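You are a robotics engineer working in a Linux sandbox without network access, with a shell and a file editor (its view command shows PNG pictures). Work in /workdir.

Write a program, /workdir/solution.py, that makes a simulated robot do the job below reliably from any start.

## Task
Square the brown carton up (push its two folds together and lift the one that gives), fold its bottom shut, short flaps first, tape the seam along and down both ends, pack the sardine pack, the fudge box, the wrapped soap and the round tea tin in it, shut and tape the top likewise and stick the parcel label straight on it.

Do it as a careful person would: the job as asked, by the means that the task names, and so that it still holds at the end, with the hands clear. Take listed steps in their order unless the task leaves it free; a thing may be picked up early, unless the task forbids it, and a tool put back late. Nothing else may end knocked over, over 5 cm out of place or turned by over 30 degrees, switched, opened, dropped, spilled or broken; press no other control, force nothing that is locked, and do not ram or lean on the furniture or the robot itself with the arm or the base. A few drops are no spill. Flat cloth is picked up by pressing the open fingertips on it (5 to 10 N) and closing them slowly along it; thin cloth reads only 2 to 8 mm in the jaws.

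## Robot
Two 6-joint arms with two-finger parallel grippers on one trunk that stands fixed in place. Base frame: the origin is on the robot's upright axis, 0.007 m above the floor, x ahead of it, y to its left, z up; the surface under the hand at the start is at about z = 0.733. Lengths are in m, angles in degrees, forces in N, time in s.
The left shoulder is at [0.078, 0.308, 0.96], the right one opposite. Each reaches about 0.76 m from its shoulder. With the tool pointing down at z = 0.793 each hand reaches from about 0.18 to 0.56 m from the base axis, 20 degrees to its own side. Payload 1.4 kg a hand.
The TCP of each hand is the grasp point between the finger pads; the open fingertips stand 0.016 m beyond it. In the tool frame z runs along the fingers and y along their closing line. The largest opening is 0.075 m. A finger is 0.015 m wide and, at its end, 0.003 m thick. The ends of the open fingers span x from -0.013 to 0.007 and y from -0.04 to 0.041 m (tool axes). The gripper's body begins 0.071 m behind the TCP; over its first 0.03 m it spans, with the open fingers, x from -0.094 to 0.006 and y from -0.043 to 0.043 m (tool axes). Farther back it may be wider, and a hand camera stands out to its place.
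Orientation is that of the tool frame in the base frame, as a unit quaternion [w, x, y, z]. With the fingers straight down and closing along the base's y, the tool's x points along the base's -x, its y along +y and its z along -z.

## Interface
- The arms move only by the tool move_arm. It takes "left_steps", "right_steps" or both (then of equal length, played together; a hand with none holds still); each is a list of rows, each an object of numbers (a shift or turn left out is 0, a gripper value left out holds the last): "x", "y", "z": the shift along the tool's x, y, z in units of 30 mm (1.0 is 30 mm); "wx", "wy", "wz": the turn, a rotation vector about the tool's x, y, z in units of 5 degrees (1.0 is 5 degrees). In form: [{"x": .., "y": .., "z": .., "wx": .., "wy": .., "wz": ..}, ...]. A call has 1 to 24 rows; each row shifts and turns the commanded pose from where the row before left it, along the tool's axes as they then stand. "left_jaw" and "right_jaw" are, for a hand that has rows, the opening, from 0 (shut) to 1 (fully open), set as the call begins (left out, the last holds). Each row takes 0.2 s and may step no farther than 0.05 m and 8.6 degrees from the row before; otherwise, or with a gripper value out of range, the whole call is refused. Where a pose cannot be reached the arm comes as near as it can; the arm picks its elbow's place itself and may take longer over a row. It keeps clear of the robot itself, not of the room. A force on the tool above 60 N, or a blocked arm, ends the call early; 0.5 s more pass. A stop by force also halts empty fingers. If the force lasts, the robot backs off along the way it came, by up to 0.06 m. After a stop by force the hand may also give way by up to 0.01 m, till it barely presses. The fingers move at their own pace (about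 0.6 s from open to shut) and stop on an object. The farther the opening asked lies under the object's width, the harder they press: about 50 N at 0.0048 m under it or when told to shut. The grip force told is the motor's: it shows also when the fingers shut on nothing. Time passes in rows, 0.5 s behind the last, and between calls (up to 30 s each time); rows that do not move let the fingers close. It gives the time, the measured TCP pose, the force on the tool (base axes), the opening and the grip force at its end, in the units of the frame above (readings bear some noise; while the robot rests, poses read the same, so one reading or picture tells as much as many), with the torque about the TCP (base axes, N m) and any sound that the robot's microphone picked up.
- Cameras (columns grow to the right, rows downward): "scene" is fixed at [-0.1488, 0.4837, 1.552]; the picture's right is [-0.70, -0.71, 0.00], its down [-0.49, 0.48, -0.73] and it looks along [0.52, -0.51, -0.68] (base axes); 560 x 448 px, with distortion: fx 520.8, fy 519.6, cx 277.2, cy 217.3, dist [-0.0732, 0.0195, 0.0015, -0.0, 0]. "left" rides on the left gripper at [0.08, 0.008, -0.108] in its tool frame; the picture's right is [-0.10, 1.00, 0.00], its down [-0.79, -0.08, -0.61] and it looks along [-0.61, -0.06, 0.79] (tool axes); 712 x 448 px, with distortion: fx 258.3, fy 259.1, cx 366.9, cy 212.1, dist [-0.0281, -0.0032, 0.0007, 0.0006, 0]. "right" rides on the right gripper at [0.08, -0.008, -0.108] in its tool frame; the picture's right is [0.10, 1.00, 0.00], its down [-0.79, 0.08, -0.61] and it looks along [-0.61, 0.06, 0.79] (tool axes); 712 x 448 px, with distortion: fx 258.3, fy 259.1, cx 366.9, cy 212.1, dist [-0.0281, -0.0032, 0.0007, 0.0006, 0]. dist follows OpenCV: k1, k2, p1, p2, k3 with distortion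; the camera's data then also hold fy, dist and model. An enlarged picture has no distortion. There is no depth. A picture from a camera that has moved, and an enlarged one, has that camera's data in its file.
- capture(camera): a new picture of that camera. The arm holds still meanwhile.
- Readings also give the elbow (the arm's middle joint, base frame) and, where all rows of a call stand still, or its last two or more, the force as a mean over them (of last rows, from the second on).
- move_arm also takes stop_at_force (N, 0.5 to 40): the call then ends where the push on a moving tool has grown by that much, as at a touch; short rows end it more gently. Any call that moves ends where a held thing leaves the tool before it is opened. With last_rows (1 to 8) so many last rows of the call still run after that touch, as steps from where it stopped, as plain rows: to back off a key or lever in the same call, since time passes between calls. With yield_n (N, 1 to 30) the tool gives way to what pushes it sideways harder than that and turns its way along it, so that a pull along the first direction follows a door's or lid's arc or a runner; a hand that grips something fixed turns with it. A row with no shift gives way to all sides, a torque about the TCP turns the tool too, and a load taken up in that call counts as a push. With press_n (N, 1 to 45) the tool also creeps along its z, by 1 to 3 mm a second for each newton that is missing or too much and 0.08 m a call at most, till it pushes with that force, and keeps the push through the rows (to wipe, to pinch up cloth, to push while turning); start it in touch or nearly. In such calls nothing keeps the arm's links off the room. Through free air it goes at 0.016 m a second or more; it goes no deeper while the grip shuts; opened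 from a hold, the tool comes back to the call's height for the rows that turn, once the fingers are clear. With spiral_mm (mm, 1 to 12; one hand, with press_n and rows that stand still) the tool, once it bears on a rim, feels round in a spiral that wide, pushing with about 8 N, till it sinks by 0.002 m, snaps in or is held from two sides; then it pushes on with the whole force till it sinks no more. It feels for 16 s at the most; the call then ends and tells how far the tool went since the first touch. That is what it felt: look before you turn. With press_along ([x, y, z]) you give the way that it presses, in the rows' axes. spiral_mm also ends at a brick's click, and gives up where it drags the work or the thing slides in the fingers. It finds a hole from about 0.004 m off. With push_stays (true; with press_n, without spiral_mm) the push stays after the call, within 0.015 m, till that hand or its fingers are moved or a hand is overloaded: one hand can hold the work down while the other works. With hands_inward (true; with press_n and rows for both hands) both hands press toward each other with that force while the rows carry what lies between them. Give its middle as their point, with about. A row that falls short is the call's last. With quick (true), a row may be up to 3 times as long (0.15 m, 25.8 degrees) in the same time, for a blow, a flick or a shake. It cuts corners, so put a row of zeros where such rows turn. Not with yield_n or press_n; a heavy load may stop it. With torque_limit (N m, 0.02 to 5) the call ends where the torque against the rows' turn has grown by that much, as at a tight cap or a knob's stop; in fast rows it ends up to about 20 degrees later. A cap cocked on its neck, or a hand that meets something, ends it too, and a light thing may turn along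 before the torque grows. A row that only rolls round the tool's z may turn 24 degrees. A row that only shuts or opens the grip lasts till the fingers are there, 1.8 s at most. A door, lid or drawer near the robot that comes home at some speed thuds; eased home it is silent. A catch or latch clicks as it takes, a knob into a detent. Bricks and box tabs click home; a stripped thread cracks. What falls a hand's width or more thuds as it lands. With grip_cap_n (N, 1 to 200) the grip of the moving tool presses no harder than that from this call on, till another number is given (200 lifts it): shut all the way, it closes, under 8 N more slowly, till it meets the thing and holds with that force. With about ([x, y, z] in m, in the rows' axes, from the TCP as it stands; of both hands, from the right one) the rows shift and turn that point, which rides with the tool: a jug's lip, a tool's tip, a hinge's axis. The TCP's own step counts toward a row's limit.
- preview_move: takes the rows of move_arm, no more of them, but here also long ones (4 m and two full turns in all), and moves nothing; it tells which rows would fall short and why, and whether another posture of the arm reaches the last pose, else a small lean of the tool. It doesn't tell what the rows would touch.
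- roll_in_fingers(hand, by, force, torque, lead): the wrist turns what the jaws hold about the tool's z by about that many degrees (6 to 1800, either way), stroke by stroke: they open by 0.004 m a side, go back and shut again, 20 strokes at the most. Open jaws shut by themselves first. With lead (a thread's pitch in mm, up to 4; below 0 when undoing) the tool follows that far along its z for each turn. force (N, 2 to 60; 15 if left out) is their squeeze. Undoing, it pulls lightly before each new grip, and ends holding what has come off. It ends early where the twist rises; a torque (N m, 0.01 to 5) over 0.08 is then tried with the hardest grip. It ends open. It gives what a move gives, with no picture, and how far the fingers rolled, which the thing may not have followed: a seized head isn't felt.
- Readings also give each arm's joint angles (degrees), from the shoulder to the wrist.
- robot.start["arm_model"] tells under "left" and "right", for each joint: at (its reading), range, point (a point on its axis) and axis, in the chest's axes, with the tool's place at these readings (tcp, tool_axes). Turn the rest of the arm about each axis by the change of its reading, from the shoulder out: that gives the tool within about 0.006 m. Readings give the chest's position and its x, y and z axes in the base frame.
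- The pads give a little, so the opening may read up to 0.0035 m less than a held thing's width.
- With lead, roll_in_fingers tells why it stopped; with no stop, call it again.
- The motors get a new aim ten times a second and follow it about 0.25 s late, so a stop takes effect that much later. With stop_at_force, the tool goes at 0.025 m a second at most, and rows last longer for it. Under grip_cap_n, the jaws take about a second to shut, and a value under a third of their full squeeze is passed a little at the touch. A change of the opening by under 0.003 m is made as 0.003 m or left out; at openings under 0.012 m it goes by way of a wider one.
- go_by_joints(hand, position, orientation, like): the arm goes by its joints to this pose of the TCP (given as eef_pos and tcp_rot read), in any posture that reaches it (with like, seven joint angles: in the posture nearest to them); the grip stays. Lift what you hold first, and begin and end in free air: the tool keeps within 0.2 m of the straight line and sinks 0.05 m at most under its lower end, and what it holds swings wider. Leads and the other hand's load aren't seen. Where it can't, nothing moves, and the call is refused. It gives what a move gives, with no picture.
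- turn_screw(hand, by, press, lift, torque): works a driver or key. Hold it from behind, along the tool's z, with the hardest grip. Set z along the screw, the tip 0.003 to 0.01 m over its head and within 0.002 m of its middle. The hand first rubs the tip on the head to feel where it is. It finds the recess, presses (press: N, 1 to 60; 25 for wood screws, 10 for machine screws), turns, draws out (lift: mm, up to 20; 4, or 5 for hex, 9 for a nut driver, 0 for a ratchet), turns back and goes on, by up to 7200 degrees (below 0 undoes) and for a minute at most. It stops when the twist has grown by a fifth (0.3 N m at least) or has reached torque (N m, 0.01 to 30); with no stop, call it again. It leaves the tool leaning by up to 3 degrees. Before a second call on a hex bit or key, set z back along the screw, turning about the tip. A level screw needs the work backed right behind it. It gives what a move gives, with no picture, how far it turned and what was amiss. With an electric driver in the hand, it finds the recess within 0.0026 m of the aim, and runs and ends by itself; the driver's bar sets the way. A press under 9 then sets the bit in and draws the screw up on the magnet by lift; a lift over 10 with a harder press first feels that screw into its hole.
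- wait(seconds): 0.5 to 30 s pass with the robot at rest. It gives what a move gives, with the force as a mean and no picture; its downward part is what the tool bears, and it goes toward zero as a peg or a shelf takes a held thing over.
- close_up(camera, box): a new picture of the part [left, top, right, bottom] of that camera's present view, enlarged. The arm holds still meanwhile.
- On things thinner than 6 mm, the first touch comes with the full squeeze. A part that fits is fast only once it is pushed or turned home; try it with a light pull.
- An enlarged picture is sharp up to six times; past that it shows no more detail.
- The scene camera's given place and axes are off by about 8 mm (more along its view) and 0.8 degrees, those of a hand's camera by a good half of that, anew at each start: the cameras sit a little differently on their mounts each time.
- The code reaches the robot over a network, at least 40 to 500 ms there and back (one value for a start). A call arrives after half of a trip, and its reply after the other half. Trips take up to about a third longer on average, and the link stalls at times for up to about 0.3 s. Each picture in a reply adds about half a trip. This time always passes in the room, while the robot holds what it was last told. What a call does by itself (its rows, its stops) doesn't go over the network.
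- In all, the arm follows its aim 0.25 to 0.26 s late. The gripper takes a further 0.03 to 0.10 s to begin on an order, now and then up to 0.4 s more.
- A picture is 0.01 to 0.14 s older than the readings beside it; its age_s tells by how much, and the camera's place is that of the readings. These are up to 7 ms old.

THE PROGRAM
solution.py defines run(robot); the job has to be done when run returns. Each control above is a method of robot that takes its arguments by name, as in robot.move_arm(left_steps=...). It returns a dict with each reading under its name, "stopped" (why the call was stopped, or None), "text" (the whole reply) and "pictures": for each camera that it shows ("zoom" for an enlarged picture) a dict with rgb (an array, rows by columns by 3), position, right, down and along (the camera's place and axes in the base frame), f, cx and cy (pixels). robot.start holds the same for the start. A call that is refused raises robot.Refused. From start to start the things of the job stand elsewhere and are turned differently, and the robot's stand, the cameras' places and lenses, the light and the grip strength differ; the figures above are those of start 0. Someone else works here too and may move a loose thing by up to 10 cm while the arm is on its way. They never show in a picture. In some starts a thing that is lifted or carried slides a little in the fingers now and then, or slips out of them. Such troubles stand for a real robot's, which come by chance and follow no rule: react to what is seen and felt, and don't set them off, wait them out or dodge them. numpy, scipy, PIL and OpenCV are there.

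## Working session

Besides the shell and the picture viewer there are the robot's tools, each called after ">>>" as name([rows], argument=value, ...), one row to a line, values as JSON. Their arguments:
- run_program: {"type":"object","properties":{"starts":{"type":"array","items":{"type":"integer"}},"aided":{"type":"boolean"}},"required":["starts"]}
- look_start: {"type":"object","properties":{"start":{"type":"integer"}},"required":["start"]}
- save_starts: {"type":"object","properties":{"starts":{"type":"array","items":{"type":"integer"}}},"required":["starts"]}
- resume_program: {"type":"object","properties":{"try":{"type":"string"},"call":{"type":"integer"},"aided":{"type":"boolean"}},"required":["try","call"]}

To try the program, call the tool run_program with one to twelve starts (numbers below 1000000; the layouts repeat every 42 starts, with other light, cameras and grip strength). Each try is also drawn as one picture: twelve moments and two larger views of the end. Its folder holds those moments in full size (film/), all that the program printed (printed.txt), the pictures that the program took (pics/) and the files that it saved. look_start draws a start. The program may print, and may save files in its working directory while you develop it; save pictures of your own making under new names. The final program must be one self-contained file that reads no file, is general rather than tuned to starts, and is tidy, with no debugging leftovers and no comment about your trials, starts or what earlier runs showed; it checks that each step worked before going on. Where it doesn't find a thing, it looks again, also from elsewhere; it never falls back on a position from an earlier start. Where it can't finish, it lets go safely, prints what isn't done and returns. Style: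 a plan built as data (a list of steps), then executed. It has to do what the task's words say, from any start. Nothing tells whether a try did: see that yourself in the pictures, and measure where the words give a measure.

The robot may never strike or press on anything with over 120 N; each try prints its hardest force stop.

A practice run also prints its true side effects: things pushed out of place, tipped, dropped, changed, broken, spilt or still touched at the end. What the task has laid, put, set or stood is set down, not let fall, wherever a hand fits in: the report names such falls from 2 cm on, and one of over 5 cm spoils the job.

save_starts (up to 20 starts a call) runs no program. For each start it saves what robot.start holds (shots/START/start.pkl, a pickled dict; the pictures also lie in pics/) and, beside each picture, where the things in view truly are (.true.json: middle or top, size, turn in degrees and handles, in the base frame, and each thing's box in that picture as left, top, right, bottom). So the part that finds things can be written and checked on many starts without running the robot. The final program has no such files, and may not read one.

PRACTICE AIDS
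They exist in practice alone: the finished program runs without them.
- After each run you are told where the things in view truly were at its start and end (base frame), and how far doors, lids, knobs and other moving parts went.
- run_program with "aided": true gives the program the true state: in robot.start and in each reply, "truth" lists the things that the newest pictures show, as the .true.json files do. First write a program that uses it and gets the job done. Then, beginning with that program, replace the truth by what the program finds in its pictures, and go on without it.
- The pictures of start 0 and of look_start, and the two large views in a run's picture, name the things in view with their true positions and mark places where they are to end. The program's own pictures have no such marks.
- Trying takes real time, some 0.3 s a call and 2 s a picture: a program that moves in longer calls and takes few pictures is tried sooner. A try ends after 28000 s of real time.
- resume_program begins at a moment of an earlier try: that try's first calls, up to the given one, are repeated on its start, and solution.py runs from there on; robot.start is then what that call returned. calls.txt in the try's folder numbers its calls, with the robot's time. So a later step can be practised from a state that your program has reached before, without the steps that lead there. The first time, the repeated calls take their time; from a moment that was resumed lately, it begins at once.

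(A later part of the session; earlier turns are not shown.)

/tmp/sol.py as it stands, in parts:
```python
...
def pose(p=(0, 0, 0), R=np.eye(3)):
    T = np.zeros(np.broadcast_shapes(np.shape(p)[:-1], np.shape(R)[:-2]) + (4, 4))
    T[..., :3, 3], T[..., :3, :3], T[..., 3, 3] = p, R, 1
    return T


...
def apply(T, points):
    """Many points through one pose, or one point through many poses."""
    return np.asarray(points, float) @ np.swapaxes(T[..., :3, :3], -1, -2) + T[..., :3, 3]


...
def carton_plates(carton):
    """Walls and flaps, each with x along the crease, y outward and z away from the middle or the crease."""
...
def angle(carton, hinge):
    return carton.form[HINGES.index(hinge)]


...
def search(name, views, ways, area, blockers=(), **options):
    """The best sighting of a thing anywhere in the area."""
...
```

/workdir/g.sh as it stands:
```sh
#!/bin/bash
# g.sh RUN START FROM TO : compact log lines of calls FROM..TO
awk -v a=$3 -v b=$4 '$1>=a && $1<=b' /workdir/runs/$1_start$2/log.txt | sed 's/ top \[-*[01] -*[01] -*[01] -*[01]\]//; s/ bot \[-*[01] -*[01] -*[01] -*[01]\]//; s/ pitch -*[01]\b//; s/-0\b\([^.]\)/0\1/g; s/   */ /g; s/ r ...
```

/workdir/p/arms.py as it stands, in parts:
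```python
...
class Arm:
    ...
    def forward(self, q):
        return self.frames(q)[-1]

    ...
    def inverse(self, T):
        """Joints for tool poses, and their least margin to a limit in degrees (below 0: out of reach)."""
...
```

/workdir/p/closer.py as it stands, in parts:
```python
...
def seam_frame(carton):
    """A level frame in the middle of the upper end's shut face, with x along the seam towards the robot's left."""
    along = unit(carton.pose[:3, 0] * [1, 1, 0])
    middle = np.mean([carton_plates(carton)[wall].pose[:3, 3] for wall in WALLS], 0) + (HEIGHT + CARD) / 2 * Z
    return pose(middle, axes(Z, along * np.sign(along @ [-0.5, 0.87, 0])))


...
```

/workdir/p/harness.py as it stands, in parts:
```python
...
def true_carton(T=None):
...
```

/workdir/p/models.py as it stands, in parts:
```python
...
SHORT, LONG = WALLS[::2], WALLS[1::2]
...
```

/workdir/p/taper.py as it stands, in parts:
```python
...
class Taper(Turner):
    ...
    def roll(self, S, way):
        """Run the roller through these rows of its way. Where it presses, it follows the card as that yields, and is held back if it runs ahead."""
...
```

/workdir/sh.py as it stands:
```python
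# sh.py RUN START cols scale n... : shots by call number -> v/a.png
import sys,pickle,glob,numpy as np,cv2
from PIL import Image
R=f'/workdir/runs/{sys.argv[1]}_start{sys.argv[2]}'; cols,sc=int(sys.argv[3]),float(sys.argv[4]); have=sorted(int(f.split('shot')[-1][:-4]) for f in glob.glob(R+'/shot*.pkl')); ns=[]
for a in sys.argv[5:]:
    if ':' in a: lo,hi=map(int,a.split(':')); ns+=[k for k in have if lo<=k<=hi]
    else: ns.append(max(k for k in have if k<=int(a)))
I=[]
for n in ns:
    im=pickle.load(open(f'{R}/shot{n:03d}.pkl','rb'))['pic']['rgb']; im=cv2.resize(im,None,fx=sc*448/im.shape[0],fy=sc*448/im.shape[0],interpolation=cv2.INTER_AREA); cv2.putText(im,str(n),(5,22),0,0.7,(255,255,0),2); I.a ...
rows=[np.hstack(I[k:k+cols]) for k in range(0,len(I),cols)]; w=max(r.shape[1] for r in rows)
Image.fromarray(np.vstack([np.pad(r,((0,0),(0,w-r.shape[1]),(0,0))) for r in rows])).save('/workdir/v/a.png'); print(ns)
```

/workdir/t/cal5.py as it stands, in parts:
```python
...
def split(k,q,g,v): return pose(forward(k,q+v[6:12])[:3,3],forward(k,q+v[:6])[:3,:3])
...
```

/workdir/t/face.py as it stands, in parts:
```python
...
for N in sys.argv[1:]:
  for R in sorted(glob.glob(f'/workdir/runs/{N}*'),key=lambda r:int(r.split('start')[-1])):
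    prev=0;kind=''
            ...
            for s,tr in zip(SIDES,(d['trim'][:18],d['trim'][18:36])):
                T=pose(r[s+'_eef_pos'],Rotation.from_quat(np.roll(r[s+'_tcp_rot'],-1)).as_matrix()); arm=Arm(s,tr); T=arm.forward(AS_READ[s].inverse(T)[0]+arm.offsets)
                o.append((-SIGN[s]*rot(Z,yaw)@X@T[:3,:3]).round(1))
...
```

```bash
cd /workdir; grep STEP runs/095_start3/log.txt | head -7 | cut -c1-40 | tr '\n' ' '; echo; W=200 ./g.sh 095 3 470 632 | grep -v "push\|strain" | sed 's/ERR.*//' ; echo;  grep STEP runs/095_start10/log.txt | head -9 | cut -c1-30 | tr '\n' ' '; echo; W=200 ./g.sh 095 10 440 600 | grep -v "push\|strain" | sed 's/ERR.*//'
```

```text
46 STEP 1 calibrate | sim 77 wall 245 cp 258 STEP 2 lay_handy | sim 528 wall 668  351 STEP 3 open_up | sim 688 wall 828 cp 404 STEP 4 square | sim 791 wall 987 cpu 449 STEP 5 crease_short | sim 856 wall 1 485 STEP 6 fold_short | sim 904 wall 110 588 STEP 6 fold_short | sim 1057 wall 13 
471 (81 81) TRUE [394 -237 136] yaw 118 c 88 bot [90 -6 78 0]
474 (107 107) TRUE [394 -236 136] yaw 118 c 88 bot [118 -6 102 0]
478 (132 132) TRUE [395 -235 136] yaw 118 c 88 bot [142 -6 131 0]
485 see 0.84/0.84 482 [396 -239 134] yaw 118 c 88 top [1 4 1 1] bot [85 -6 76 1] 
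485 STEP 6 fold_short | sim 904 wall 1105 cpu 114
488 seen soap 0.73/0.73 130 [299 49 15] 134 
491 see 0.84/0.84 478 [396 -239 133] yaw 118 c 88 top [1 5 1 0] bot [86 -7 76 1] 
491 long (front bottom) ((l 1.4) (right 5.65 margin 7 lack [0 1 0 1] q [-4 24 -9 81 46 67]))
498 see 0.86/0.86 371 [398 -236 135] yaw 118 c 88 top [1 5 1 0] bot [85 -6 76 0] 
511 (bent 2 [0 1 -2] [0 0 -6]) TRUE [396 -237 136] yaw 118 c 88 top [1 2 1 0] bot [89 -6 88 71]
514 see 0.90/0.90 227 [396 -239 135] yaw 118 roll -179 c 88 top [2 5 1 1] bot [89 -6 88 70] 
526 (91) TRUE [395 -235 136] yaw 118 c 88 top [1 2 1 0] bot [90 -6 90 90]
527 long (back bottom) ((l 2))
533 see 0.89/0.89 262 [397 -239 136] yaw 117 c 88 top [2 5 1 0] bot [90 -5 90 90] 
539 (bent 3 [-1 1 -1] [-2 1 -4]) TRUE [395 -235 136] yaw 118 c 89 top [1 2 1 0] bot [90 71 90 90]
545 see 0.85/0.85 240 [398 -236 135] yaw 118 c 89 top [2 5 1 2] bot [98 69 89 57] 
558 (91) TRUE [314 -223 136] yaw 109 c 88 bot [89 49 89 70]
567 see 0.80/0.80 335 [316 -87 141] yaw 116 pitch 6 c 88 top [2 5 2 1] bot [54 36 84 52] 
567 FAILED fold_long the long flaps sprang back too far (fold_long:235)
570 at failure TRUE [314 -88 147] yaw 116 pitch 6 c 88 bot [89 37 88 53]
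582 see 0.79/0.79 460 [315 -89 144] yaw 116 pitch 6 c 88 top [3 6 1 2] bot [88 37 86 52] 
588 see 0.79/0.79 459 [315 -88 144] yaw 116 pitch 6 c 88 top [3 6 1 2] bot [88 37 86 52] 
588 STEP 6 fold_short | sim 1057 wall 1300 cpu 134
594 see 0.79/0.79 457 [315 -88 144] yaw 116 pitch 6 c 88 top [3 6 1 1] bot [88 37 86 52] 
594 long (front bottom) ()
597 see 0.79/0.79 458 [315 -88 144] yaw 116 pitch 6 c 88 top [3 6 1 1] bot [88 37 86 52] 
604 (91) TRUE [320 -85 147] yaw 117 pitch 6 c 88 bot [90 37 90 90]
605 long (back bottom) ()
611 see 0.75/0.75 445 [330 -76 145] yaw 117 pitch 6 c 88 top [3 6 1 0] bot [87 37 86 53] 
622 (91) TRUE [265 -96 147] yaw 98 pitch 6 c 89 bot [88 42 88 53]
631 see 0.23/0.23 353 [278 -84 145] yaw 108 roll 178 pitch 5 c 91 top [3 6 1 0] bot [88 53 89 57] 

45 STEP 1 calibrate | sim 83 w 177 STEP 2 lay_handy | sim 284 214 STEP 2 lay_handy | sim 322 315 STEP 3 open_up | sim 478 w 361 STEP 4 square | sim 564 wa 408 STEP 5 crease_short | sim  444 STEP 6 fold_short | sim 66 545 STEP 6 fold_short | sim 78 609 STEP 6 fold_short | sim 85 
444 see 0.82/0.82 546 [403 -173 135] yaw 120 c 88 bot [81 -5 75 1] 
444 STEP 6 fold_short | sim 663 wall 809 cpu 72
450 see 0.81/0.81 548 [402 -173 134] yaw 120 c 88 top [2 1 0 0] bot [81 -5 75 1] 
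450 long (front bottom) ((l 1.5) (right 4.16 margin 10 lack [0 0.9 0 0.9] q [6 24 -11 78 46 72]))
456 see 0.81/0.81 468 [403 -172 136] yaw 120 c 88 top [2 1 0 1] bot [81 -4 76 0] 
467 (bent 2 [1 2 -3] [0 1 -6]) TRUE [405 -176 140] yaw 120 c 89 bot [89 -5 88 70]
470 see 0.88/0.88 254 [407 -176 138] yaw 119 roll -179 pitch -2 c 89 top [2 1 0 2] bot [88 -5 88 68] 
482 (91) TRUE [412 -168 137] yaw 120 c 88 bot [90 -5 90 90]
483 long (back bottom) ((l 1.7))
488 see 0.86/0.86 284 [413 -172 138] yaw 119 c 88 top [2 1 0 0] bot [89 -5 90 90] 
495 (bent 3 [-1 -3 0] [-2 0 -5]) TRUE [407 -169 137] yaw 121 c 88 top [1 1 0 2] bot [90 71 90 90]
501 see 0.87/0.87 262 [412 -170 137] yaw 121 c 88 top [2 1 1 3] bot [98 70 88 58] 
515 (91) TRUE [316 -158 138] yaw 110 roll 179 c 88 top [0 -1 0 2] bot [89 51 89 72]
524 see 0.82/0.82 574 [364 -115 135] yaw 92 roll -179 c 90 top [2 -1 0 1] bot [86 35 87 51] 
524 FAILED fold_long the long flaps sprang back too far (fold_long:235)
527 at failure TRUE [362 -115 137] yaw 93 c 89 top [1 0 0 2] bot [88 35 87 52]
539 see 0.81/0.81 623 [364 -116 136] yaw 93 roll -179 c 90 top [1 -1 0 2] bot [87 36 87 51] 
545 see 0.80/0.80 623 [364 -115 135] yaw 93 roll -179 c 90 top [1 -1 0 2] bot [87 36 87 51] 
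545 STEP 6 fold_short | sim 788 wall 956 cpu 85
551 see 0.81/0.81 621 [364 -115 134] yaw 93 roll -179 c 90 top [1 -1 0 2] bot [87 36 87 51] 
551 long (front bottom) ()
554 see 0.81/0.81 621 [364 -115 134] yaw 93 roll -179 c 89 top [1 -1 0 2] bot [87 36 87 51] 
563 (91) TRUE [373 -114 137] yaw 93 c 89 top [1 0 0 -2] bot [90 35 90 90]
564 long (back bottom) ()
570 see 0.77/0.77 572 [385 -111 135] yaw 95 roll -179 c 88 bot [88 35 88 53] 
579 (91) TRUE [291 -119 137] yaw 88 c 88 bot [89 41 88 53]
588 see 0.77/0.77 570 [291 -123 133] yaw 92 roll 179 c 88 top [2 0 1 2] bot [87 40 87 52] 
588 FAILED fold_long the long flaps sprang back too far (fold_long:235)
591 at failure TRUE [290 -123 135] yaw 92 roll 178 c 88 bot [89 41 88 53]
```

```bash
cd /workdir/t; cat > face2.py <<'E'
from common import *
import re
for N in sys.argv[1:]:
  for R in sorted(glob.glob(f'/workdir/runs/{N}*'),key=lambda r:int(r.split('start')[-1])):
    was=None; print(R[14:].replace('start',''),end=' ')
    for l in open(R+'/log.txt'):
        m=re.search(r'TRUE \[\s*(\S+)\s+(\S+)\s+(\S+)\]',l)
        if m:
            p=np.array([float(m[1]),float(m[2])])
            if re.match(r'\d+\s+\(91\)',l):
                n=int(l.split()[0]); d=pickle.load(open(f'{R}/shot{n:03d}.pkl','rb')); r=d['last']; s='right'
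                T=pose(r[s+'_eef_pos'],Rotation.from_quat(np.roll(r[s+'_tcp_rot'],-1)).as_matrix()); arm=Arm(s,d['trim'][18:36]); T=arm.forward(AS_READ[s].inverse(T)[0]+arm.offsets)
                print(n,(-T[2,:3]).round(1),int(np.linalg.norm(p-was)),end='; ')
            was=p
    print()
E
python3 face2.py 092 095 | sed 's/  */ /g; s/0\././g'; cd ..; W=200 ./g.sh 095 3 545 566;  awk '$1>=549 && $1<=563' runs/095_start3/read.txt | cut -c1-150; python3 sh.py 095 3 3 0.75 545 558 567
```

```text
092_1 376 [ . -.6 .8] 1; 407 [-. -.3 1. ] 8; 947 [ . -.3 .9] 2; 983 [ .1 -.5 .9] 10; 
092_3 453 [ . -.6 .8] 1; 486 [ .3 -.1 1. ] 72; 
092_5 550 [ . -.6 .8] 4; 579 [ .1 -.6 .8] 9; 1191 [ . -.3 .9] 0; 1220 [-.3 .3 .9] 0; 
092_6 345 [-. -.3 .9] 5; 374 [ .1 -.6 .8] 3; 1051 [-. -.3 .9] 1; 1082 [ . -.6 .8] 1; 
092_9 345 [ . -.6 .8] 1; 375 [-. -.3 .9] 25; 1022 [ . -.6 .8] 0; 1053 [ .1 -.5 .9] 5; 
092_10 494 [ . -.6 .8] 3; 526 [ .3 -.5 .8] 88; 576 [. .5 .8] 8; 593 [-. -.4 .9] 72; 
092_11 321 [ . -.6 .8] 1; 351 [.3 .1 .9] 7; 
092_12 354 [-. -.3 .9] 5; 385 [ .1 -.6 .8] 12; 997 [-.3 .3 .9] 1; 1029 [ .1 -.6 .8] 37; 
095_1 368 [ . -.6 .8] 2; 400 [ .3 -.1 1. ] 87; 938 [ . -.6 .8] 1; 971 [ .1 -.5 .9] 5; 
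095_3 526 [ . -.6 .8] 2; 558 [ .3 -.1 .9] 81; 604 [.2 .6 .8] 6; 622 [ .1 -.5 .9] 56; 
095_4 346 [-.1 -.7 .7] 2; 378 [ .3 -. .9] 8; 963 [-.3 .3 .9] 1; 994 [ .1 -.6 .8] 0; 
095_10 482 [ . -.7 .8] 10; 515 [ .3 -.1 1. ] 91; 563 [. .5 .8] 11; 579 [-.1 -.7 .7] 82; 
095_11 330 [.3 . 1. ] 10; 361 [ . -.7 .8] 8; 1318 [ . -.6 .8] 2; 1352 [-. -.3 1. ] 12; 
095_13 431 [.3 .1 1. ] 11; 461 [ .1 -.6 .8] 10; 
095_14 313 [ . -.6 .8] 0; 344 [.3 . 1. ] 11; 1038 [ . -.6 .8] 1; 1073 [ .1 -.5 .9] 39; 
095_15 
095_16 383 [.3 .1 1. ] 3; 413 [ . -.6 .8] 2; 1085 [ . -.6 .8] 1; 1114 [ .1 -.6 .8] 0; 
095_17 361 [ . -.3 .9] 3; 392 [-. -.7 .8] 5; 
095_18 
095_19 363 [-. -.3 .9] 4; 394 [ .1 -.6 .8] 9; 1015 [ . -.8 .6] 0; 1048 [ .1 -.5 .9] 13; 
545 see 0.85/0.85 240 [398 -236 135] yaw 118 c 89 top [2 5 1 2] bot [98 69 89 57] ERR [3 -3 -1] -0.4 [0 1 4 1 1 9 -2 0 -27]
555 push 1 6.5 (([13 4 12] [-1 0 -2]))
557 push 2 3.61 (([7 0 0] [1 0 -4]))
558 (91) TRUE [314 -223 136] yaw 109 c 88 bot [89 49 89 70]
549 l [371 -148 953] q [68 33 115 -48 123 -65] F [1 -1 8] w 2.8 58 r [426 -243 970] q [4 3 106 46 66 -66] F [7 1 3] w 0.0 33
550 l [369 -149 952] q [69 33 115 -48 123 -65] F [1 -2 7] w 2.8 58 r [424 -245 966] q [4 4 107 46 67 -65] F [6 1 10] w 0.0 32
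551 l [370 -149 955] q [69 33 115 -48 124 -66] F [1 0 1] w 2.8 58 r [424 -245 965] q [4 4 107 46 67 -65] F [6 2 10] w 0.0 33
552 l [370 -149 958] q [69 33 115 -49 124 -65] F [0 -1 -2] w 17.6 0 r [422 -246 962] q [4 4 107 46 67 -65] F [3 3 7] w 0.0 32
553 l [309 -110 977] q [75 21 130 -53 130 -63] F [4 -7 0] w 17.6 0 r [403 -250 952] q [4 4 108 49 68 -64] F [-1 1 4] w 0.0 32
554 l [309 -109 977] q [75 21 130 -53 130 -63] F [4 -7 -2] w 17.6 0 r [411 -250 945] q [5 11 100 58 69 -68] F [-6 0 0] w 0.0 33
555 l [309 -109 977] q [75 21 130 -53 130 -63] F [4 -8 -1] w 17.6 0 r [411 -251 946] q [5 11 100 58 69 -69] F [0 0 -2] w 0.0 33
556 l [309 -108 977] q [75 21 130 -53 131 -63] F [4 -7 -2] w 17.6 0 r [414 -248 945] q [6 22 85 72 72 -73] F [-9 -1 2] w 0.0 32
557 l [309 -108 978] q [75 21 130 -53 131 -63] F [4 -7 -2] w 17.6 0 r [419 -247 944] q [6 23 84 73 71 -72] F [-9 0 0] w 0.0 32
559 l [309 -108 978] q [75 21 130 -53 131 -63] F [3 -7 -2] w 17.6 0 r [418 -248 943] q [6 23 85 72 71 -72] F [4 1 14] w 0.0 33
560 l [309 -108 978] q [75 21 130 -53 131 -63] F [2 -6 -1] w 17.6 0 r [419 -247 946] q [6 22 84 72 71 -71] F [0 0 -1] w 0.0 33
561 l [309 -108 978] q [75 21 130 -53 131 -63] F [3 -8 0] w 17.6 0 r [436 -237 998] q [7 28 65 86 71 -70] F [-10 -1 -5] w 0.0 32
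562 l [309 -108 978] q [75 21 130 -53 131 -63] F [3 -6 -1] w 17.6 0 r [378 -176 1037] q [18 17 70 87 72 -58] F [8 2 5] w 0.0 33
563 l [282 30 1086] q [61 -29 129 22 97 -90] F [0 0 -5] w 17.6 0 r [378 -176 1037] q [18 17 70 87 72 -58] F [6 1 4] w 0.0 33
[545, 558, 567]
```

View /workdir/v/a.png

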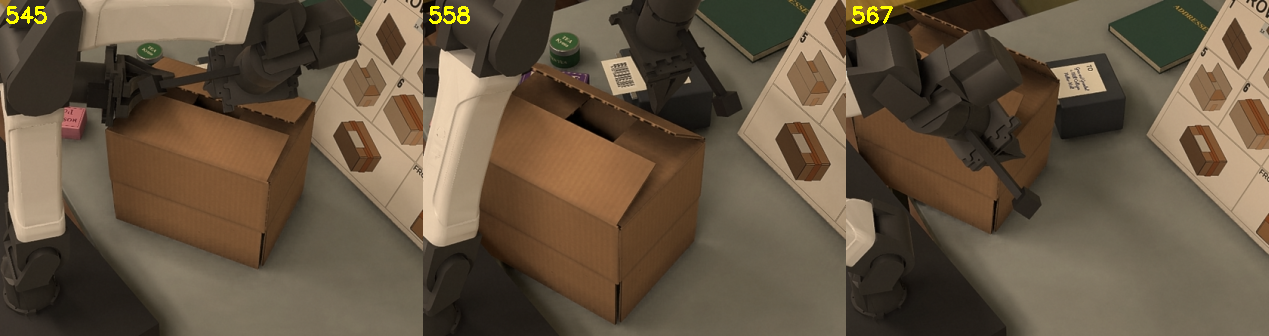

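```bash
cd /workdir; sed -n '/def pinch_for/,$p' p/former.py
```

```text
    def pinch_for(self, side, hinge, cartons, others=(), alone=False, slip_out=False):
        """The best way for a hand to pinch a flap and take the carton through these states.

        Alone, it must hold the carton over its middle, or that swings down. It may leave by slipping out backwards, with the jaws just loose."""
        lean, flip, off, skew = grid(range(-70, 71, 10), (0, 180), np.linspace(-1, 1, 7), (0, -12, -24) if alone else [0]).T
        plates = [carton_plates(carton) for carton in cartons]
        flaps = [P.pop(hinge) for P in plates]
        at, turns = np.outer(off * (flaps[0].half[0] - (0.02 if slip_out else 0.035)), X) + (FLAP / 2 - 0.018) * Z, rot(Y, 180 + lean) @ rot(Z, flip)
        entry, held, out = pose(at, rot(X, skew) @ turns), pose(at, turns), pose(0.055 * Z - 0.015 * turns[:, :, 2])
        solids, rests = self.solids("carton"), [list(P.values()) for P in plates]
        stages = [Stage(flaps[0].pose @ out @ entry, PINCH, solids + rests[0] + flaps[:1]), Stage(flaps[0].pose @ entry, PINCH, solids, rests[0])]
        stages += [Stage(flap.pose @ held, CARD, solids, rest) for flap, rest in zip(flaps[1:], rests[1:])]
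        leaving = (held @ pose(-0.075 * Z), LOOSE) if slip_out else (out @ held, PINCH)
        stages.append(Stage(flaps[-1].pose @ leaving[0], leaving[1], solids + rests[-1] + flaps[-1:] * slip_out))
        stages[:len(others)] = [stage._replace(other=q) for stage, q in zip(stages, others)]
        lever = at[:, 0] - apply(inv(flaps[-1].pose), sheared(cartons[-1], 90).pose[:3, 3])[0]
        return self.choose(side, stages, 0.5 * off ** 2 + (lean / 80) ** 2 + (skew / 30) ** 2 + alone * (lever / 0.07) ** 4)

    def work_spots(self, cartons, yaw=FOLDING, step=0.02, yaws=None, but=()):
        """Moves for the standing carton in these states, and what each costs for lack of room and of reach. The first leaves it in place."""
        B = sheared(cartons[0], 90).pose
        steps = np.r_[[[*(B[:2, 3] - WORK_SPOT), heading(B[:3, 0])]], grid(*[np.arange(-4, 5) * step] * 2, yaws or yaw + np.arange(-3, 4) * 200 * step)]
        places = pose(np.c_[WORK_SPOT + steps[:, :2], np.zeros(len(steps))], rot(Z, wrap(steps[:, 2] - steps[0, 2], 180))) @ pose(-B[:3, 3] * [1, 1, 0])
        unhandy = ((steps[:, :2] / 0.045) ** 2).sum(1) + np.minimum((wrap(steps[:, 2] - yaw, 180) / 6) ** 2, 4)
        return places, np.max([self.crowding(places, shape("carton", c), self.solids("carton", *but), 0.045, 0.03) for c in cartons], 0) + unhandy * min(1, 0.02 / step) ** 2

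    def pinch(self, carton, choices):
        self.come_to(choices, (PINCH, PINCH))
        self.check_still(carton)
        self.creep({c.side: c.poses[1] for c in choices}, 0.004, 2, 5)
        for c in choices:
            if not 0.0012 < self.grip(c.side, 0) < 0.0065:
                raise Failed("the jaws missed the flap")

    def take_through(self, cartons, choices, numbers):
        """Take the pinched carton through those of its states."""
        for n in numbers:
            self.things["carton"], landing = cartons[n], n == len(cartons) - 1
            for c in choices:
                middle = apply(inv(c.poses[n + 1]), sheared(cartons[n], 90).pose[:3, 3]) if len(choices) == 1 else TIP
                self.load[c.side] = Load(weight=0 if landing else CARTON_WEIGHT / len(choices), middle=middle)
            self.move({c.side: c.poses[n + 1] for c in choices}, 0.035 if landing else 0.1)
            self.shoot("scene")  #D
            peek("truth", (mm(cartons[n].pose[:3, 3] - self.table * Z), cartons[n].form[0], [(mm(self.opening(c.side)), mm(self.lag(c.side))) for c in choices]))  #D
            if min(self.opening(c.side) for c in choices) < 0.001:
                raise Failed("the flap slipped out of the jaws")

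    def let_go(self, choices):
        for c in choices:
            self.grip(c.side, PINCH)
        self.move({c.side: c.poses[-1] for c in choices})
        self.step_back(*[c.side for c in choices])

    def stand_plan(self, carton, holder=None, attempt=0, but=(), most=60):
        """How a hand can take the open carton by a bottom flap and stand it where there is room: its states, and the hand's way.

        If the right arm holds it at first, with the joints given, that falls to the left hand."""
        corner = angle(carton, "corner")
        first, slack = (tipped(carton), min(corner, SPRUNG)) if lying(carton) else (resting(carton, self.table + 0.03), corner)
        standing = resting(carton._replace(pose=carton.pose @ turn(X, 90 * lying(carton))), self.table)
        places, cost = self.work_spots([sheared(standing, slack, 1)], FOLDING, 0.04, range(58, 150, 15), but)
        sides, others = (SIDES, ()) if holder is None else (["left"], [holder] * 2)

        def plan(n):
            way = [resting(carton._replace(pose=P), self.table + 0.05) for P in blend(first.pose, places[n] @ standing.pose, np.array([0.3, 0.65, 1]))]
            way = [sheared(c, slack + share * (corner - slack), 1) for c, share in zip([first, *way], (0.45, 0.3, 0.15, 0))]
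            cartons = [carton, *way, resting(way[-1], self.table)]
            choice = cheapest(self.pinch_for(side, (wall, "bottom"), cartons, others, True) for side in sides for wall in LONG[:2 - lying(carton)])
            return choice.cost + sum(self.crowding(pose()[None], shape("carton", c), self.solids("carton", *but), 0.02, 1)[0] for c in way[1:3]), (cartons, choice)

        return cheapest_of(cost + np.random.default_rng(attempt).uniform(0, 0.7, len(cost)), plan, most)[1]

    def stand(self, carton, attempt, held=False):
        """Stand the carton on its top flaps where there is room. If it is held, the right hand lets go once the left one has it."""
        cartons, choice = self.stand_plan(carton, self.joints("right") if held else None, attempt)
        log("   stand", why(choice), mm(cartons[-1].pose[:2, 3]), heading(cartons[-1].pose[:3, 0]))  #D
        if held:
            self.pinch(carton, [choice])
            self.ease("right")
            self.move({"right": pose(0.04 * Z - 0.04 * carton.pose[:3, 0]) @ self.hand("right")}, jaws={"right": ASTRIDE + 0.012})
        self.make_way(choice, [solid for c in cartons for solid in shape("carton", c)])
        if not held:
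            self.pinch(carton, [choice])
        self.take_through(cartons, [choice], range(1, 6))
        self.let_go([choice])
        return self.watch(*[sheared(self.carton, angle(self.carton, "corner") + more, 1) for more in (0, -10, 25)])

    def open_up(self, attempt):
        """Open the flat carton, and stand it up."""
        if lying(self.watch()):
            if angle(self.carton, "corner") < 14:
                self.break_open(self.carton, attempt)
            held = self.raise_walls(self.carton)
            self.stand(self.carton, attempt, held)

    def shear_to(self, corner, carton, holds):
        """Work the hands, which hold walls of the carton in this state, till it shows that corner. Gives the corner that it shows."""
        aim, planned = angle(carton, "corner"), carton_plates(carton)
        for left in range(4)[::-1]:
            seen = angle(self.watch(carton, free=()), "corner")
            if abs(seen - corner) < 1 or not left:
                return seen
            aim += np.clip(corner - seen, -6, 6)
            wanted = carton_plates(sheared(carton, aim))
            self.move({side: wanted[wall].pose @ inv(planned[wall].pose) @ hand for side, wall, hand in holds}, GENTLY)

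    def square_plan(self, carton, attempt):
        """How both hands can lean the walls over and set the carton down square where there is room: its states, the walls that they hold, and their ways."""
        states = [sheared(carton, a) for a in (90, OVERBENT + 2, 92)]
        places, cost = self.work_spots(states[:2])

        def plan(n):
            cartons = [carton, carton] + [c._replace(pose=places[n] @ c.pose) for c in states + states[:1]]
            cartons[1:-1], found = [resting(c, self.table + 0.015) for c in cartons[1:-1]], []
            for first in LONG:
                left = self.pinch_for("left", (first, "bottom"), cartons)
                for second in sorted(set(WALLS) - {first}) if left.cost < DOABLE else ["left"]:
                    right = self.pinch_for("right", (second, "bottom"), cartons, self.arms["left"].inverse(left.poses)[0])
                    found.append((left.cost + right.cost + 1.5 * (second in SHORT), (cartons, (first, second), [left, right])))
            return cheapest(found)

        return cheapest_of(cost + np.random.default_rng(attempt).uniform(0, 0.5, len(cost)), plan, 4)[1]

    def square(self, attempt):
        """With a flap in each hand, lean the walls the other way till the creases yield, and set the carton down square."""
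        carton = self.watch()
        cost = self.work_spots([carton])[1]
        if abs(angle(carton, "corner") - 90) < 2 and cost[0] < cost.min() + 2:
            return
        cartons, walls, choices = self.square_plan(carton, attempt)
        if max(c.cost for c in choices) > 2 * FAIR:
            carton = self.stand(carton, attempt)
            cartons, walls, choices = self.square_plan(carton, attempt)
        log("   true", walls, why(*choices), mm(cartons[-1].pose[:2, 3]), heading(cartons[-1].pose[:3, 0]))  #D
        self.pinch(carton, choices)
        self.take_through(cartons, choices, (1, 2, 3))
        self.shear_to(OVERBENT, cartons[3], [(c.side, wall, c.poses[4]) for c, wall in zip(choices, walls)])
        self.wait(30)
        self.take_through(cartons, choices, (4, 5))
        self.shear_to(92, cartons[5], [(c.side, wall, c.poses[6]) for c, wall in zip(choices, walls)])
        self.let_go(choices)
        if abs(angle(self.watch(), "corner") - 90.5) > 3 + 0.7 * attempt:
            raise Failed("the carton did not stay square")
```

```bash
cd /workdir; for a in "10 515" "1 400" "14 1073" "4 378"; do set -- $a; echo $a; awk -v a=$(($2-10)) -v b=$2 '$1>=a && $1<=b' runs/095_start$1/read.txt | sed 's/q \[[^]]*\]//g' | cut -c1-150; done; python3 sh.py 095 3 3 0.75 543 544 539
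```

```text
10 515
505 l [387 -78 944]  F [1 5 8] w 2.9 58 r [437 -177 974]  F [7 3 3] w 0.0 45
506 l [387 -78 944]  F [0 5 8] w 2.9 58 r [437 -180 978]  F [7 2 3] w 0.0 45
507 l [385 -79 944]  F [-1 5 8] w 2.9 58 r [433 -183 972]  F [4 2 8] w 0.0 45
508 l [386 -78 947]  F [0 3 0] w 2.9 58 r [433 -182 972]  F [3 -1 8] w 0.0 45
509 l [386 -80 951]  F [-2 7 3] w 17.6 0 r [431 -184 971]  F [1 0 6] w 0.0 44
510 l [323 -43 962]  F [3 -6 -2] w 18.0 2 r [413 -189 956]  F [0 0 3] w 0.0 44
511 l [323 -41 962]  F [4 -5 -2] w 18.0 2 r [419 -186 951]  F [-7 0 -1] w 0.0 44
512 l [323 -41 962]  F [4 -6 -3] w 18.0 2 r [419 -187 952]  F [-2 2 -1] w 0.0 44
513 l [323 -41 962]  F [2 -5 -2] w 18.0 2 r [434 -186 942]  F [-8 -1 -3] w 0.0 45
514 l [323 -41 962]  F [3 -6 -2] w 18.0 2 r [432 -184 944]  F [-8 -3 -3] w 0.0 45
1 400
390 l [370 -129 949]  F [1 -1 8] w 2.7 53 r [418 -228 970]  F [7 2 3] w 0.0 41
391 l [370 -129 949]  F [0 0 8] w 2.7 53 r [424 -228 965]  F [7 1 3] w 0.0 41
392 l [370 -129 949]  F [0 1 7] w 2.7 53 r [424 -228 965]  F [6 2 2] w 0.0 41
393 l [369 -130 948]  F [1 0 7] w 2.7 53 r [423 -229 963]  F [0 1 9] w 0.0 41
394 l [370 -129 950]  F [1 0 1] w 2.7 53 r [423 -229 962]  F [1 1 9] w 0.0 41
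395 l [370 -129 953]  F [0 2 2] w 17.7 0 r [421 -230 960]  F [2 1 9] w 0.0 41
396 l [311 -92 954]  F [5 -8 -6] w 17.7 0 r [402 -217 957]  F [2 1 8] w 0.0 40
397 l [308 -88 971]  F [2 -5 -1] w 17.5 0 r [398 -240 932]  F [-8 0 -3] w 0.0 40
398 l [308 -88 971]  F [2 -5 -1] w 17.7 0 r [397 -238 934]  F [-2 -1 -2] w 0.0 41
399 l [308 -87 971]  F [2 -6 -1] w 17.5 0 r [420 -232 937]  F [-8 -1 -4] w 0.0 41
14 1073
1063 l [386 -101 878]  F [0 1 -1] w 17.4 0 r [439 -208 883]  F [1 2 8] w 0.0 38
1064 l [319 -68 889]  F [2 -5 -5] w 17.6 0 r [440 -209 880]  F [1 3 7] w 0.0 38
1065 l [319 -65 889]  F [2 -4 -6] w 17.7 0 r [439 -206 879]  F [-6 0 6] w 0.0 38
1066 l [318 -65 887]  F [3 -3 -6] w 17.9 2 r [441 -204 876]  F [-8 -1 12] w 0.0 39
1067 l [317 -65 886]  F [2 -4 -5] w 18.0 2 r [440 -205 874]  F [0 0 15] w 0.0 38
1068 l [317 -66 884]  F [4 -4 -5] w 18.0 3 r [440 -205 873]  F [-3 -2 16] w 0.0 38
1069 l [317 -66 883]  F [3 -4 -5] w 18.0 3 r [440 -205 872]  F [2 0 17] w 0.0 39
1070 l [317 -66 882]  F [3 -5 -6] w 18.1 3 r [440 -205 871]  F [2 0 20] w 0.0 39
1071 l [316 -66 881]  F [3 -6 -6] w 18.1 3 r [440 -206 870]  F [-4 0 18] w 0.0 38
1072 l [318 -63 888]  F [2 -2 -4] w 17.6 0 r [439 -207 861]  F [2 2 18] w 0.0 38
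4 378
368 l [356 -87 973]  F [2 -2 8] w 2.5 60 r [436 -178 1052]  F [-1 -2 -4] w 0.0 46
369 l [356 -87 973]  F [1 -1 8] w 2.5 60 r [427 -180 985]  F [9 0 2] w 0.0 46
370 l [356 -87 972]  F [1 -1 9] w 2.5 60 r [427 -181 978]  F [8 2 2] w 0.0 46
371 l [355 -88 972]  F [2 -3 7] w 2.5 60 r [427 -183 974]  F [7 1 7] w 0.0 46
372 l [354 -90 975]  F [1 1 -1] w 2.5 60 r [427 -183 973]  F [7 2 8] w 0.0 46
373 l [356 -88 977]  F [2 -1 0] w 17.4 0 r [425 -184 971]  F [6 2 6] w 0.0 46
374 l [296 -40 982]  F [3 -5 -2] w 17.7 0 r [424 -185 970]  F [4 1 6] w 0.0 46
375 l [296 -39 983]  F [4 -6 -3] w 17.7 0 r [427 -183 966]  F [-5 1 2] w 0.0 46
376 l [296 -39 983]  F [3 -4 -3] w 17.7 0 r [431 -179 955]  F [-7 -2 1] w 0.0 46
377 l [296 -39 983]  F [4 -4 -2] w 17.7 0 r [431 -181 955]  F [-7 -1 1] w 0.0 46
[543, 544, 539]
```

View /workdir/v/a.png

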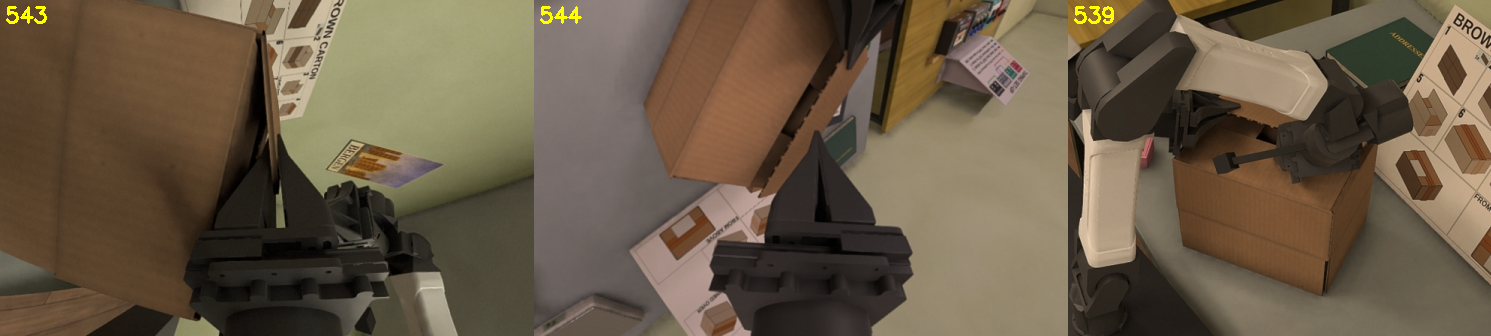

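```bash
cd /workdir/t; cat > face3.py <<'E'
from common import *
import re,harness
from closer import *
for N in sys.argv[1:]:
  for R in sorted(glob.glob(f'/workdir/runs/{N}*'),key=lambda r:int(r.split('start')[-1])):
    was=None; k=0
    rd={}
    if os.path.exists(R+'/read.txt') if (os:=__import__('os')) else 0:
        for l in open(R+'/read.txt'):
            v=[float(a) for a in re.findall(r'-?[\d.]+',l)]; rd[int(v[0])]=v[1:]
    for l in open(R+'/log.txt'):
        if re.match(r'\d+\s+long ',l): hinge=tuple(re.findall(r'front|back|top|bottom',l)[:2]); c0=None
        if re.match(r'\d+\s+\((91\)|bent)',l):
            n=int(l.split()[0]); d=pickle.load(open(f'{R}/shot{n:03d}.pkl','rb')); c=harness.true_carton(d['T'])
            if 'bent' in l:
                c0=c; n0=n; r=d['last']; s='left'
                T=pose(r[s+'_eef_pos'],Rotation.from_quat(np.roll(r[s+'_tcp_rot'],-1)).as_matrix()); arm=Arm(s,d['trim'][:18]); T=arm.forward(AS_READ[s].inverse(T)[0]+arm.offsets)
                S=seam_frame(c); F=carton_plates(c)[hinge].pose; L=inv(S)@T
            elif c0 is not None:
                other=angle(c0,(LONG[hinge[0]==LONG[0]],hinge[1])); ex=''
                ks=[k for k in rd if n0<k<n and rd[k][12]>10]
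                if ks: k=ks[0]; ex=f'rise {rd[k][2]-rd[k-2][2]:.0f} sink {rd[k][16]-rd[k-2][16]:.0f} out {rd[k+1][2]-rd[k][2]:.0f} sink {rd[k+1][16]-rd[k][16]:.0f} g {rd[k+1][13]:.0f}'
                print(R[14:].replace('start',''),n,hinge[1][:3],'near' if apply(inv(S),F[:3,3])[1]>0 else 'far ','2nd' if other>20 else '1st','tcp',mm(L[:3,3]),'z',L[:3,2].round(1),'x',L[:3,0].round(1)[1],'moved',mm((c.pose[:3,3]-c0.pose[:3,3])@S[:3,:2]),ex)
E
python3 face3.py 092 095 | sed 's/  */ /g; s/0\././g; s/\[ /[/g' | sort -k4,5 -s
```

```text
092_1 947 top far 1st tcp [101. -22. 2.] z [-.9 -.5 -.2] x -.8 moved [-1. 1.] 
092_5 1191 top far 1st tcp [96. -28. 17.] z [-.9 -.3 -.1] x -.9 moved [-. .] 
092_6 345 bot far 1st tcp [93. -2. 18.] z [-.9 -.3 -.1] x -.9 moved [-. 5.] 
092_6 1051 top far 1st tcp [96. -19. 19.] z [-.9 -.3 -.1] x -.9 moved [-. -.] 
092_12 354 bot far 1st tcp [9. -24. 19.] z [-.9 -.3 -.1] x -.9 moved [-2. 5.] 
095_11 330 bot far 1st tcp [91. -23. 21.] z [-.9 -.3 -.1] x -.9 moved [-2. 1.] rise 0 sink -5 out 6 sink -2 g 0
095_13 431 bot far 1st tcp [94. -22. 18.] z [-.9 -.3 -.1] x -.9 moved [. 11.] rise 2 sink -4 out 9 sink -2 g 0
095_16 383 bot far 1st tcp [94. -24. 19.] z [-.9 -.3 -.1] x -.9 moved [-2. 3.] rise 2 sink -3 out 3 sink -1 g 0
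095_17 361 bot far 1st tcp [96. -21. 17.] z [-.9 -.3 -.1] x -.9 moved [-1. 3.] rise 0 sink 0 out 9 sink 0 g 0
095_19 363 bot far 1st tcp [98. -27. 18.] z [-.9 -.3 -.1] x -.9 moved [-1. 4.] rise 4 sink -5 out 5 sink -4 g 0
092_1 407 bot far 2nd tcp [91. -23. 17.] z [-.9 -.5 -.2] x -.8 moved [. 8.] 
092_3 486 bot far 2nd tcp [9. -25. 18.] z [-.9 -.5 -.2] x -.8 moved [33. 63.] 
092_5 579 bot far 2nd tcp [92. -25. 18.] z [-.9 -.3 -.1] x -.9 moved [6. 7.] 
092_9 375 bot far 2nd tcp [93. -28. 21.] z [-.9 -.5 -.2] x -.8 moved [18. 18.] 
092_9 1053 top far 2nd tcp [96. -23. 21.] z [-.8 -.6 -.2] x -.7 moved [3. 4.] 
092_10 526 bot far 2nd tcp [93. -3. 17.] z [-.9 -.3 -.1] x -.9 moved [63. 62.] 
092_11 351 bot far 2nd tcp [9. -28. 19.] z [-.9 -.5 -.2] x -.8 moved [-2. 8.] 
092_12 1029 top far 2nd tcp [89. -22. 19.] z [-.9 -.4 -.2] x -.8 moved [27. 25.] 
095_1 400 bot far 2nd tcp [89. -22. 18.] z [-.9 -.5 -.2] x -.8 moved [38. 79.] rise 5 sink -3 out 1 sink -3 g 0
095_1 971 top far 2nd tcp [96. -23. 17.] z [-.9 -.5 -.2] x -.8 moved [-2. 5.] rise 4 sink -4 out 13 sink -7 g 0
095_3 558 bot far 2nd tcp [88. -25. 2.] z [-.9 -.5 -.2] x -.8 moved [49. 66.] rise 6 sink -4 out 19 sink -10 g 0
095_4 378 bot far 2nd tcp [92. -2. 22.] z [-.9 -.3 -.1] x -.9 moved [-1. 8.] rise 5 sink -3 out 5 sink -1 g 0
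095_4 994 top far 2nd tcp [94. -24. 21.] z [-.9 -.5 -.2] x -.8 moved [. .] rise 6 sink -2 out 10 sink 0 g 0
095_10 515 bot far 2nd tcp [95. -28. 17.] z [-.9 -.4 -.1] x -.8 moved [57. 73.] rise 7 sink -1 out 11 sink -15 g 2
095_11 1352 top far 2nd tcp [93. -23. 2.] z [-.9 -.5 -.2] x -.8 moved [-2. 13.] rise 5 sink -3 out 8 sink -7 g 0
095_14 344 bot far 2nd tcp [92. -23. 19.] z [-.9 -.5 -.1] x -.8 moved [1. 11.] rise 5 sink -2 out 7 sink -8 g 0
095_14 1073 top far 2nd tcp [99. -21. 2.] z [-.8 -.6 -.2] x -.7 moved [27. 29.] rise 5 sink -3 out 11 sink -3 g 0
095_16 1114 top far 2nd tcp [94. -25. 2.] z [-.9 -.5 -.2] x -.8 moved [1. .] rise 6 sink -2 out 2 sink -2 g 0
095_19 1048 top far 2nd tcp [99. -22. 2.] z [-.8 -.6 -.2] x -.7 moved [5. 12.] rise 6 sink -2 out 13 sink 1 g 0
092_1 376 bot near 1st tcp [10. 18. 18.] z [-.9 .3 -.1] x .9 moved [1. -1.] 
092_3 453 bot near 1st tcp [96. 24. 18.] z [-.9 .3 -.1] x .9 moved [. -1.] 
092_5 550 bot near 1st tcp [91. 22. 2.] z [-.9 .3 -.1] x .9 moved [-. -4.] 
092_9 345 bot near 1st tcp [95. 24. 21.] z [-.9 .3 -.1] x .9 moved [-. 1.] 
092_9 1022 top near 1st tcp [95. 25. 21.] z [-.9 .3 -.1] x .9 moved [. .] 
092_10 494 bot near 1st tcp [97. 22. 19.] z [-.9 .3 -.1] x .9 moved [3. -3.] 
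092_11 321 bot near 1st tcp [96. 25. 21.] z [-.9 .3 -.1] x .9 moved [1. 1.] 
092_12 997 top near 1st tcp [92. 2. 2.] z [-.9 .3 -.1] x .9 moved [1. -.] 
095_1 368 bot near 1st tcp [10. 25. 18.] z [-.9 .3 -.1] x .9 moved [3. 1.] rise 2 sink -1 out 6 sink -1 g 0
095_1 938 top near 1st tcp [98. 23. 19.] z [-.9 .3 -.1] x .9 moved [. 1.] rise 4 sink -2 out 4 sink 0 g 0
095_3 526 bot near 1st tcp [98. 24. 19.] z [-.9 .3 -.1] x .9 moved [1. -.] rise 0 sink -1 out 4 sink 0 g 0
095_4 346 bot near 1st tcp [94. 21. 23.] z [-.9 .3 -.1] x .9 moved [. -2.] rise 3 sink 0 out 4 sink -1 g 0
095_4 963 top near 1st tcp [92. 2. 23.] z [-.9 .3 -.1] x .9 moved [. .] rise 3 sink 0 out 3 sink -2 g 0
095_10 482 bot near 1st tcp [102. 27. 17.] z [-.9 .3 -.1] x .9 moved [3. -1.] rise 1 sink -2 out 5 sink 0 g 0
095_11 1318 top near 1st tcp [94. 25. 22.] z [-.9 .3 -.1] x .9 moved [2. -2.] rise 2 sink -4 out 4 sink -1 g 0
095_14 313 bot near 1st tcp [97. 25. 2.] z [-.9 .3 -.1] x .9 moved [. -1.] rise 0 sink -1 out 5 sink 0 g 0
095_14 1038 top near 1st tcp [92. 25. 22.] z [-.9 .3 -.1] x .9 moved [. -.] rise 4 sink -1 out 4 sink 0 g 0
095_16 1085 top near 1st tcp [93. 27. 2.] z [-.9 .3 -.1] x .9 moved [. -.] rise 3 sink 0 out 1 sink 0 g 0
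095_19 1015 top near 1st tcp [97. 24. 24.] z [-.9 .3 -.1] x .9 moved [. .] rise 2 sink 0 out 4 sink -1 g 0
092_1 983 top near 2nd tcp [97. 2. 22.] z [-.9 .5 -.2] x .8 moved [. -1.] 
092_5 1220 top near 2nd tcp [92. 2. 21.] z [-.9 .5 -.2] x .8 moved [. -.] 
092_6 374 bot near 2nd tcp [98. 2. 18.] z [-.9 .5 -.2] x .8 moved [-. -3.] 
092_6 1082 top near 2nd tcp [95. 21. 2.] z [-.9 .5 -.2] x .8 moved [1. -1.] 
092_12 385 bot near 2nd tcp [91. 16. 21.] z [-.9 .5 -.2] x .8 moved [1. -8.] 
095_11 361 bot near 2nd tcp [97. 23. 21.] z [-.9 .5 -.2] x .8 moved [-1. -1.] rise 3 sink -3 out 9 sink -6 g 0
095_13 461 bot near 2nd tcp [95. 2. 21.] z [-.9 .5 -.2] x .8 moved [3. -1.] rise 5 sink -2 out 11 sink 0 g 0
095_16 413 bot near 2nd tcp [94. 22. 23.] z [-.9 .3 -.1] x .9 moved [1. -3.] rise 6 sink -2 out 1 sink 0 g 0
095_17 392 bot near 2nd tcp [96. 19. 2.] z [-.9 .4 -.1] x .8 moved [5. -1.] rise 6 sink -2 out 11 sink -1 g 0
095_19 394 bot near 2nd tcp [10. 24. 22.] z [-.9 .5 -.2] x .8 moved [6. -8.] rise 6 sink -2 out 8 sink 1 g 0
```

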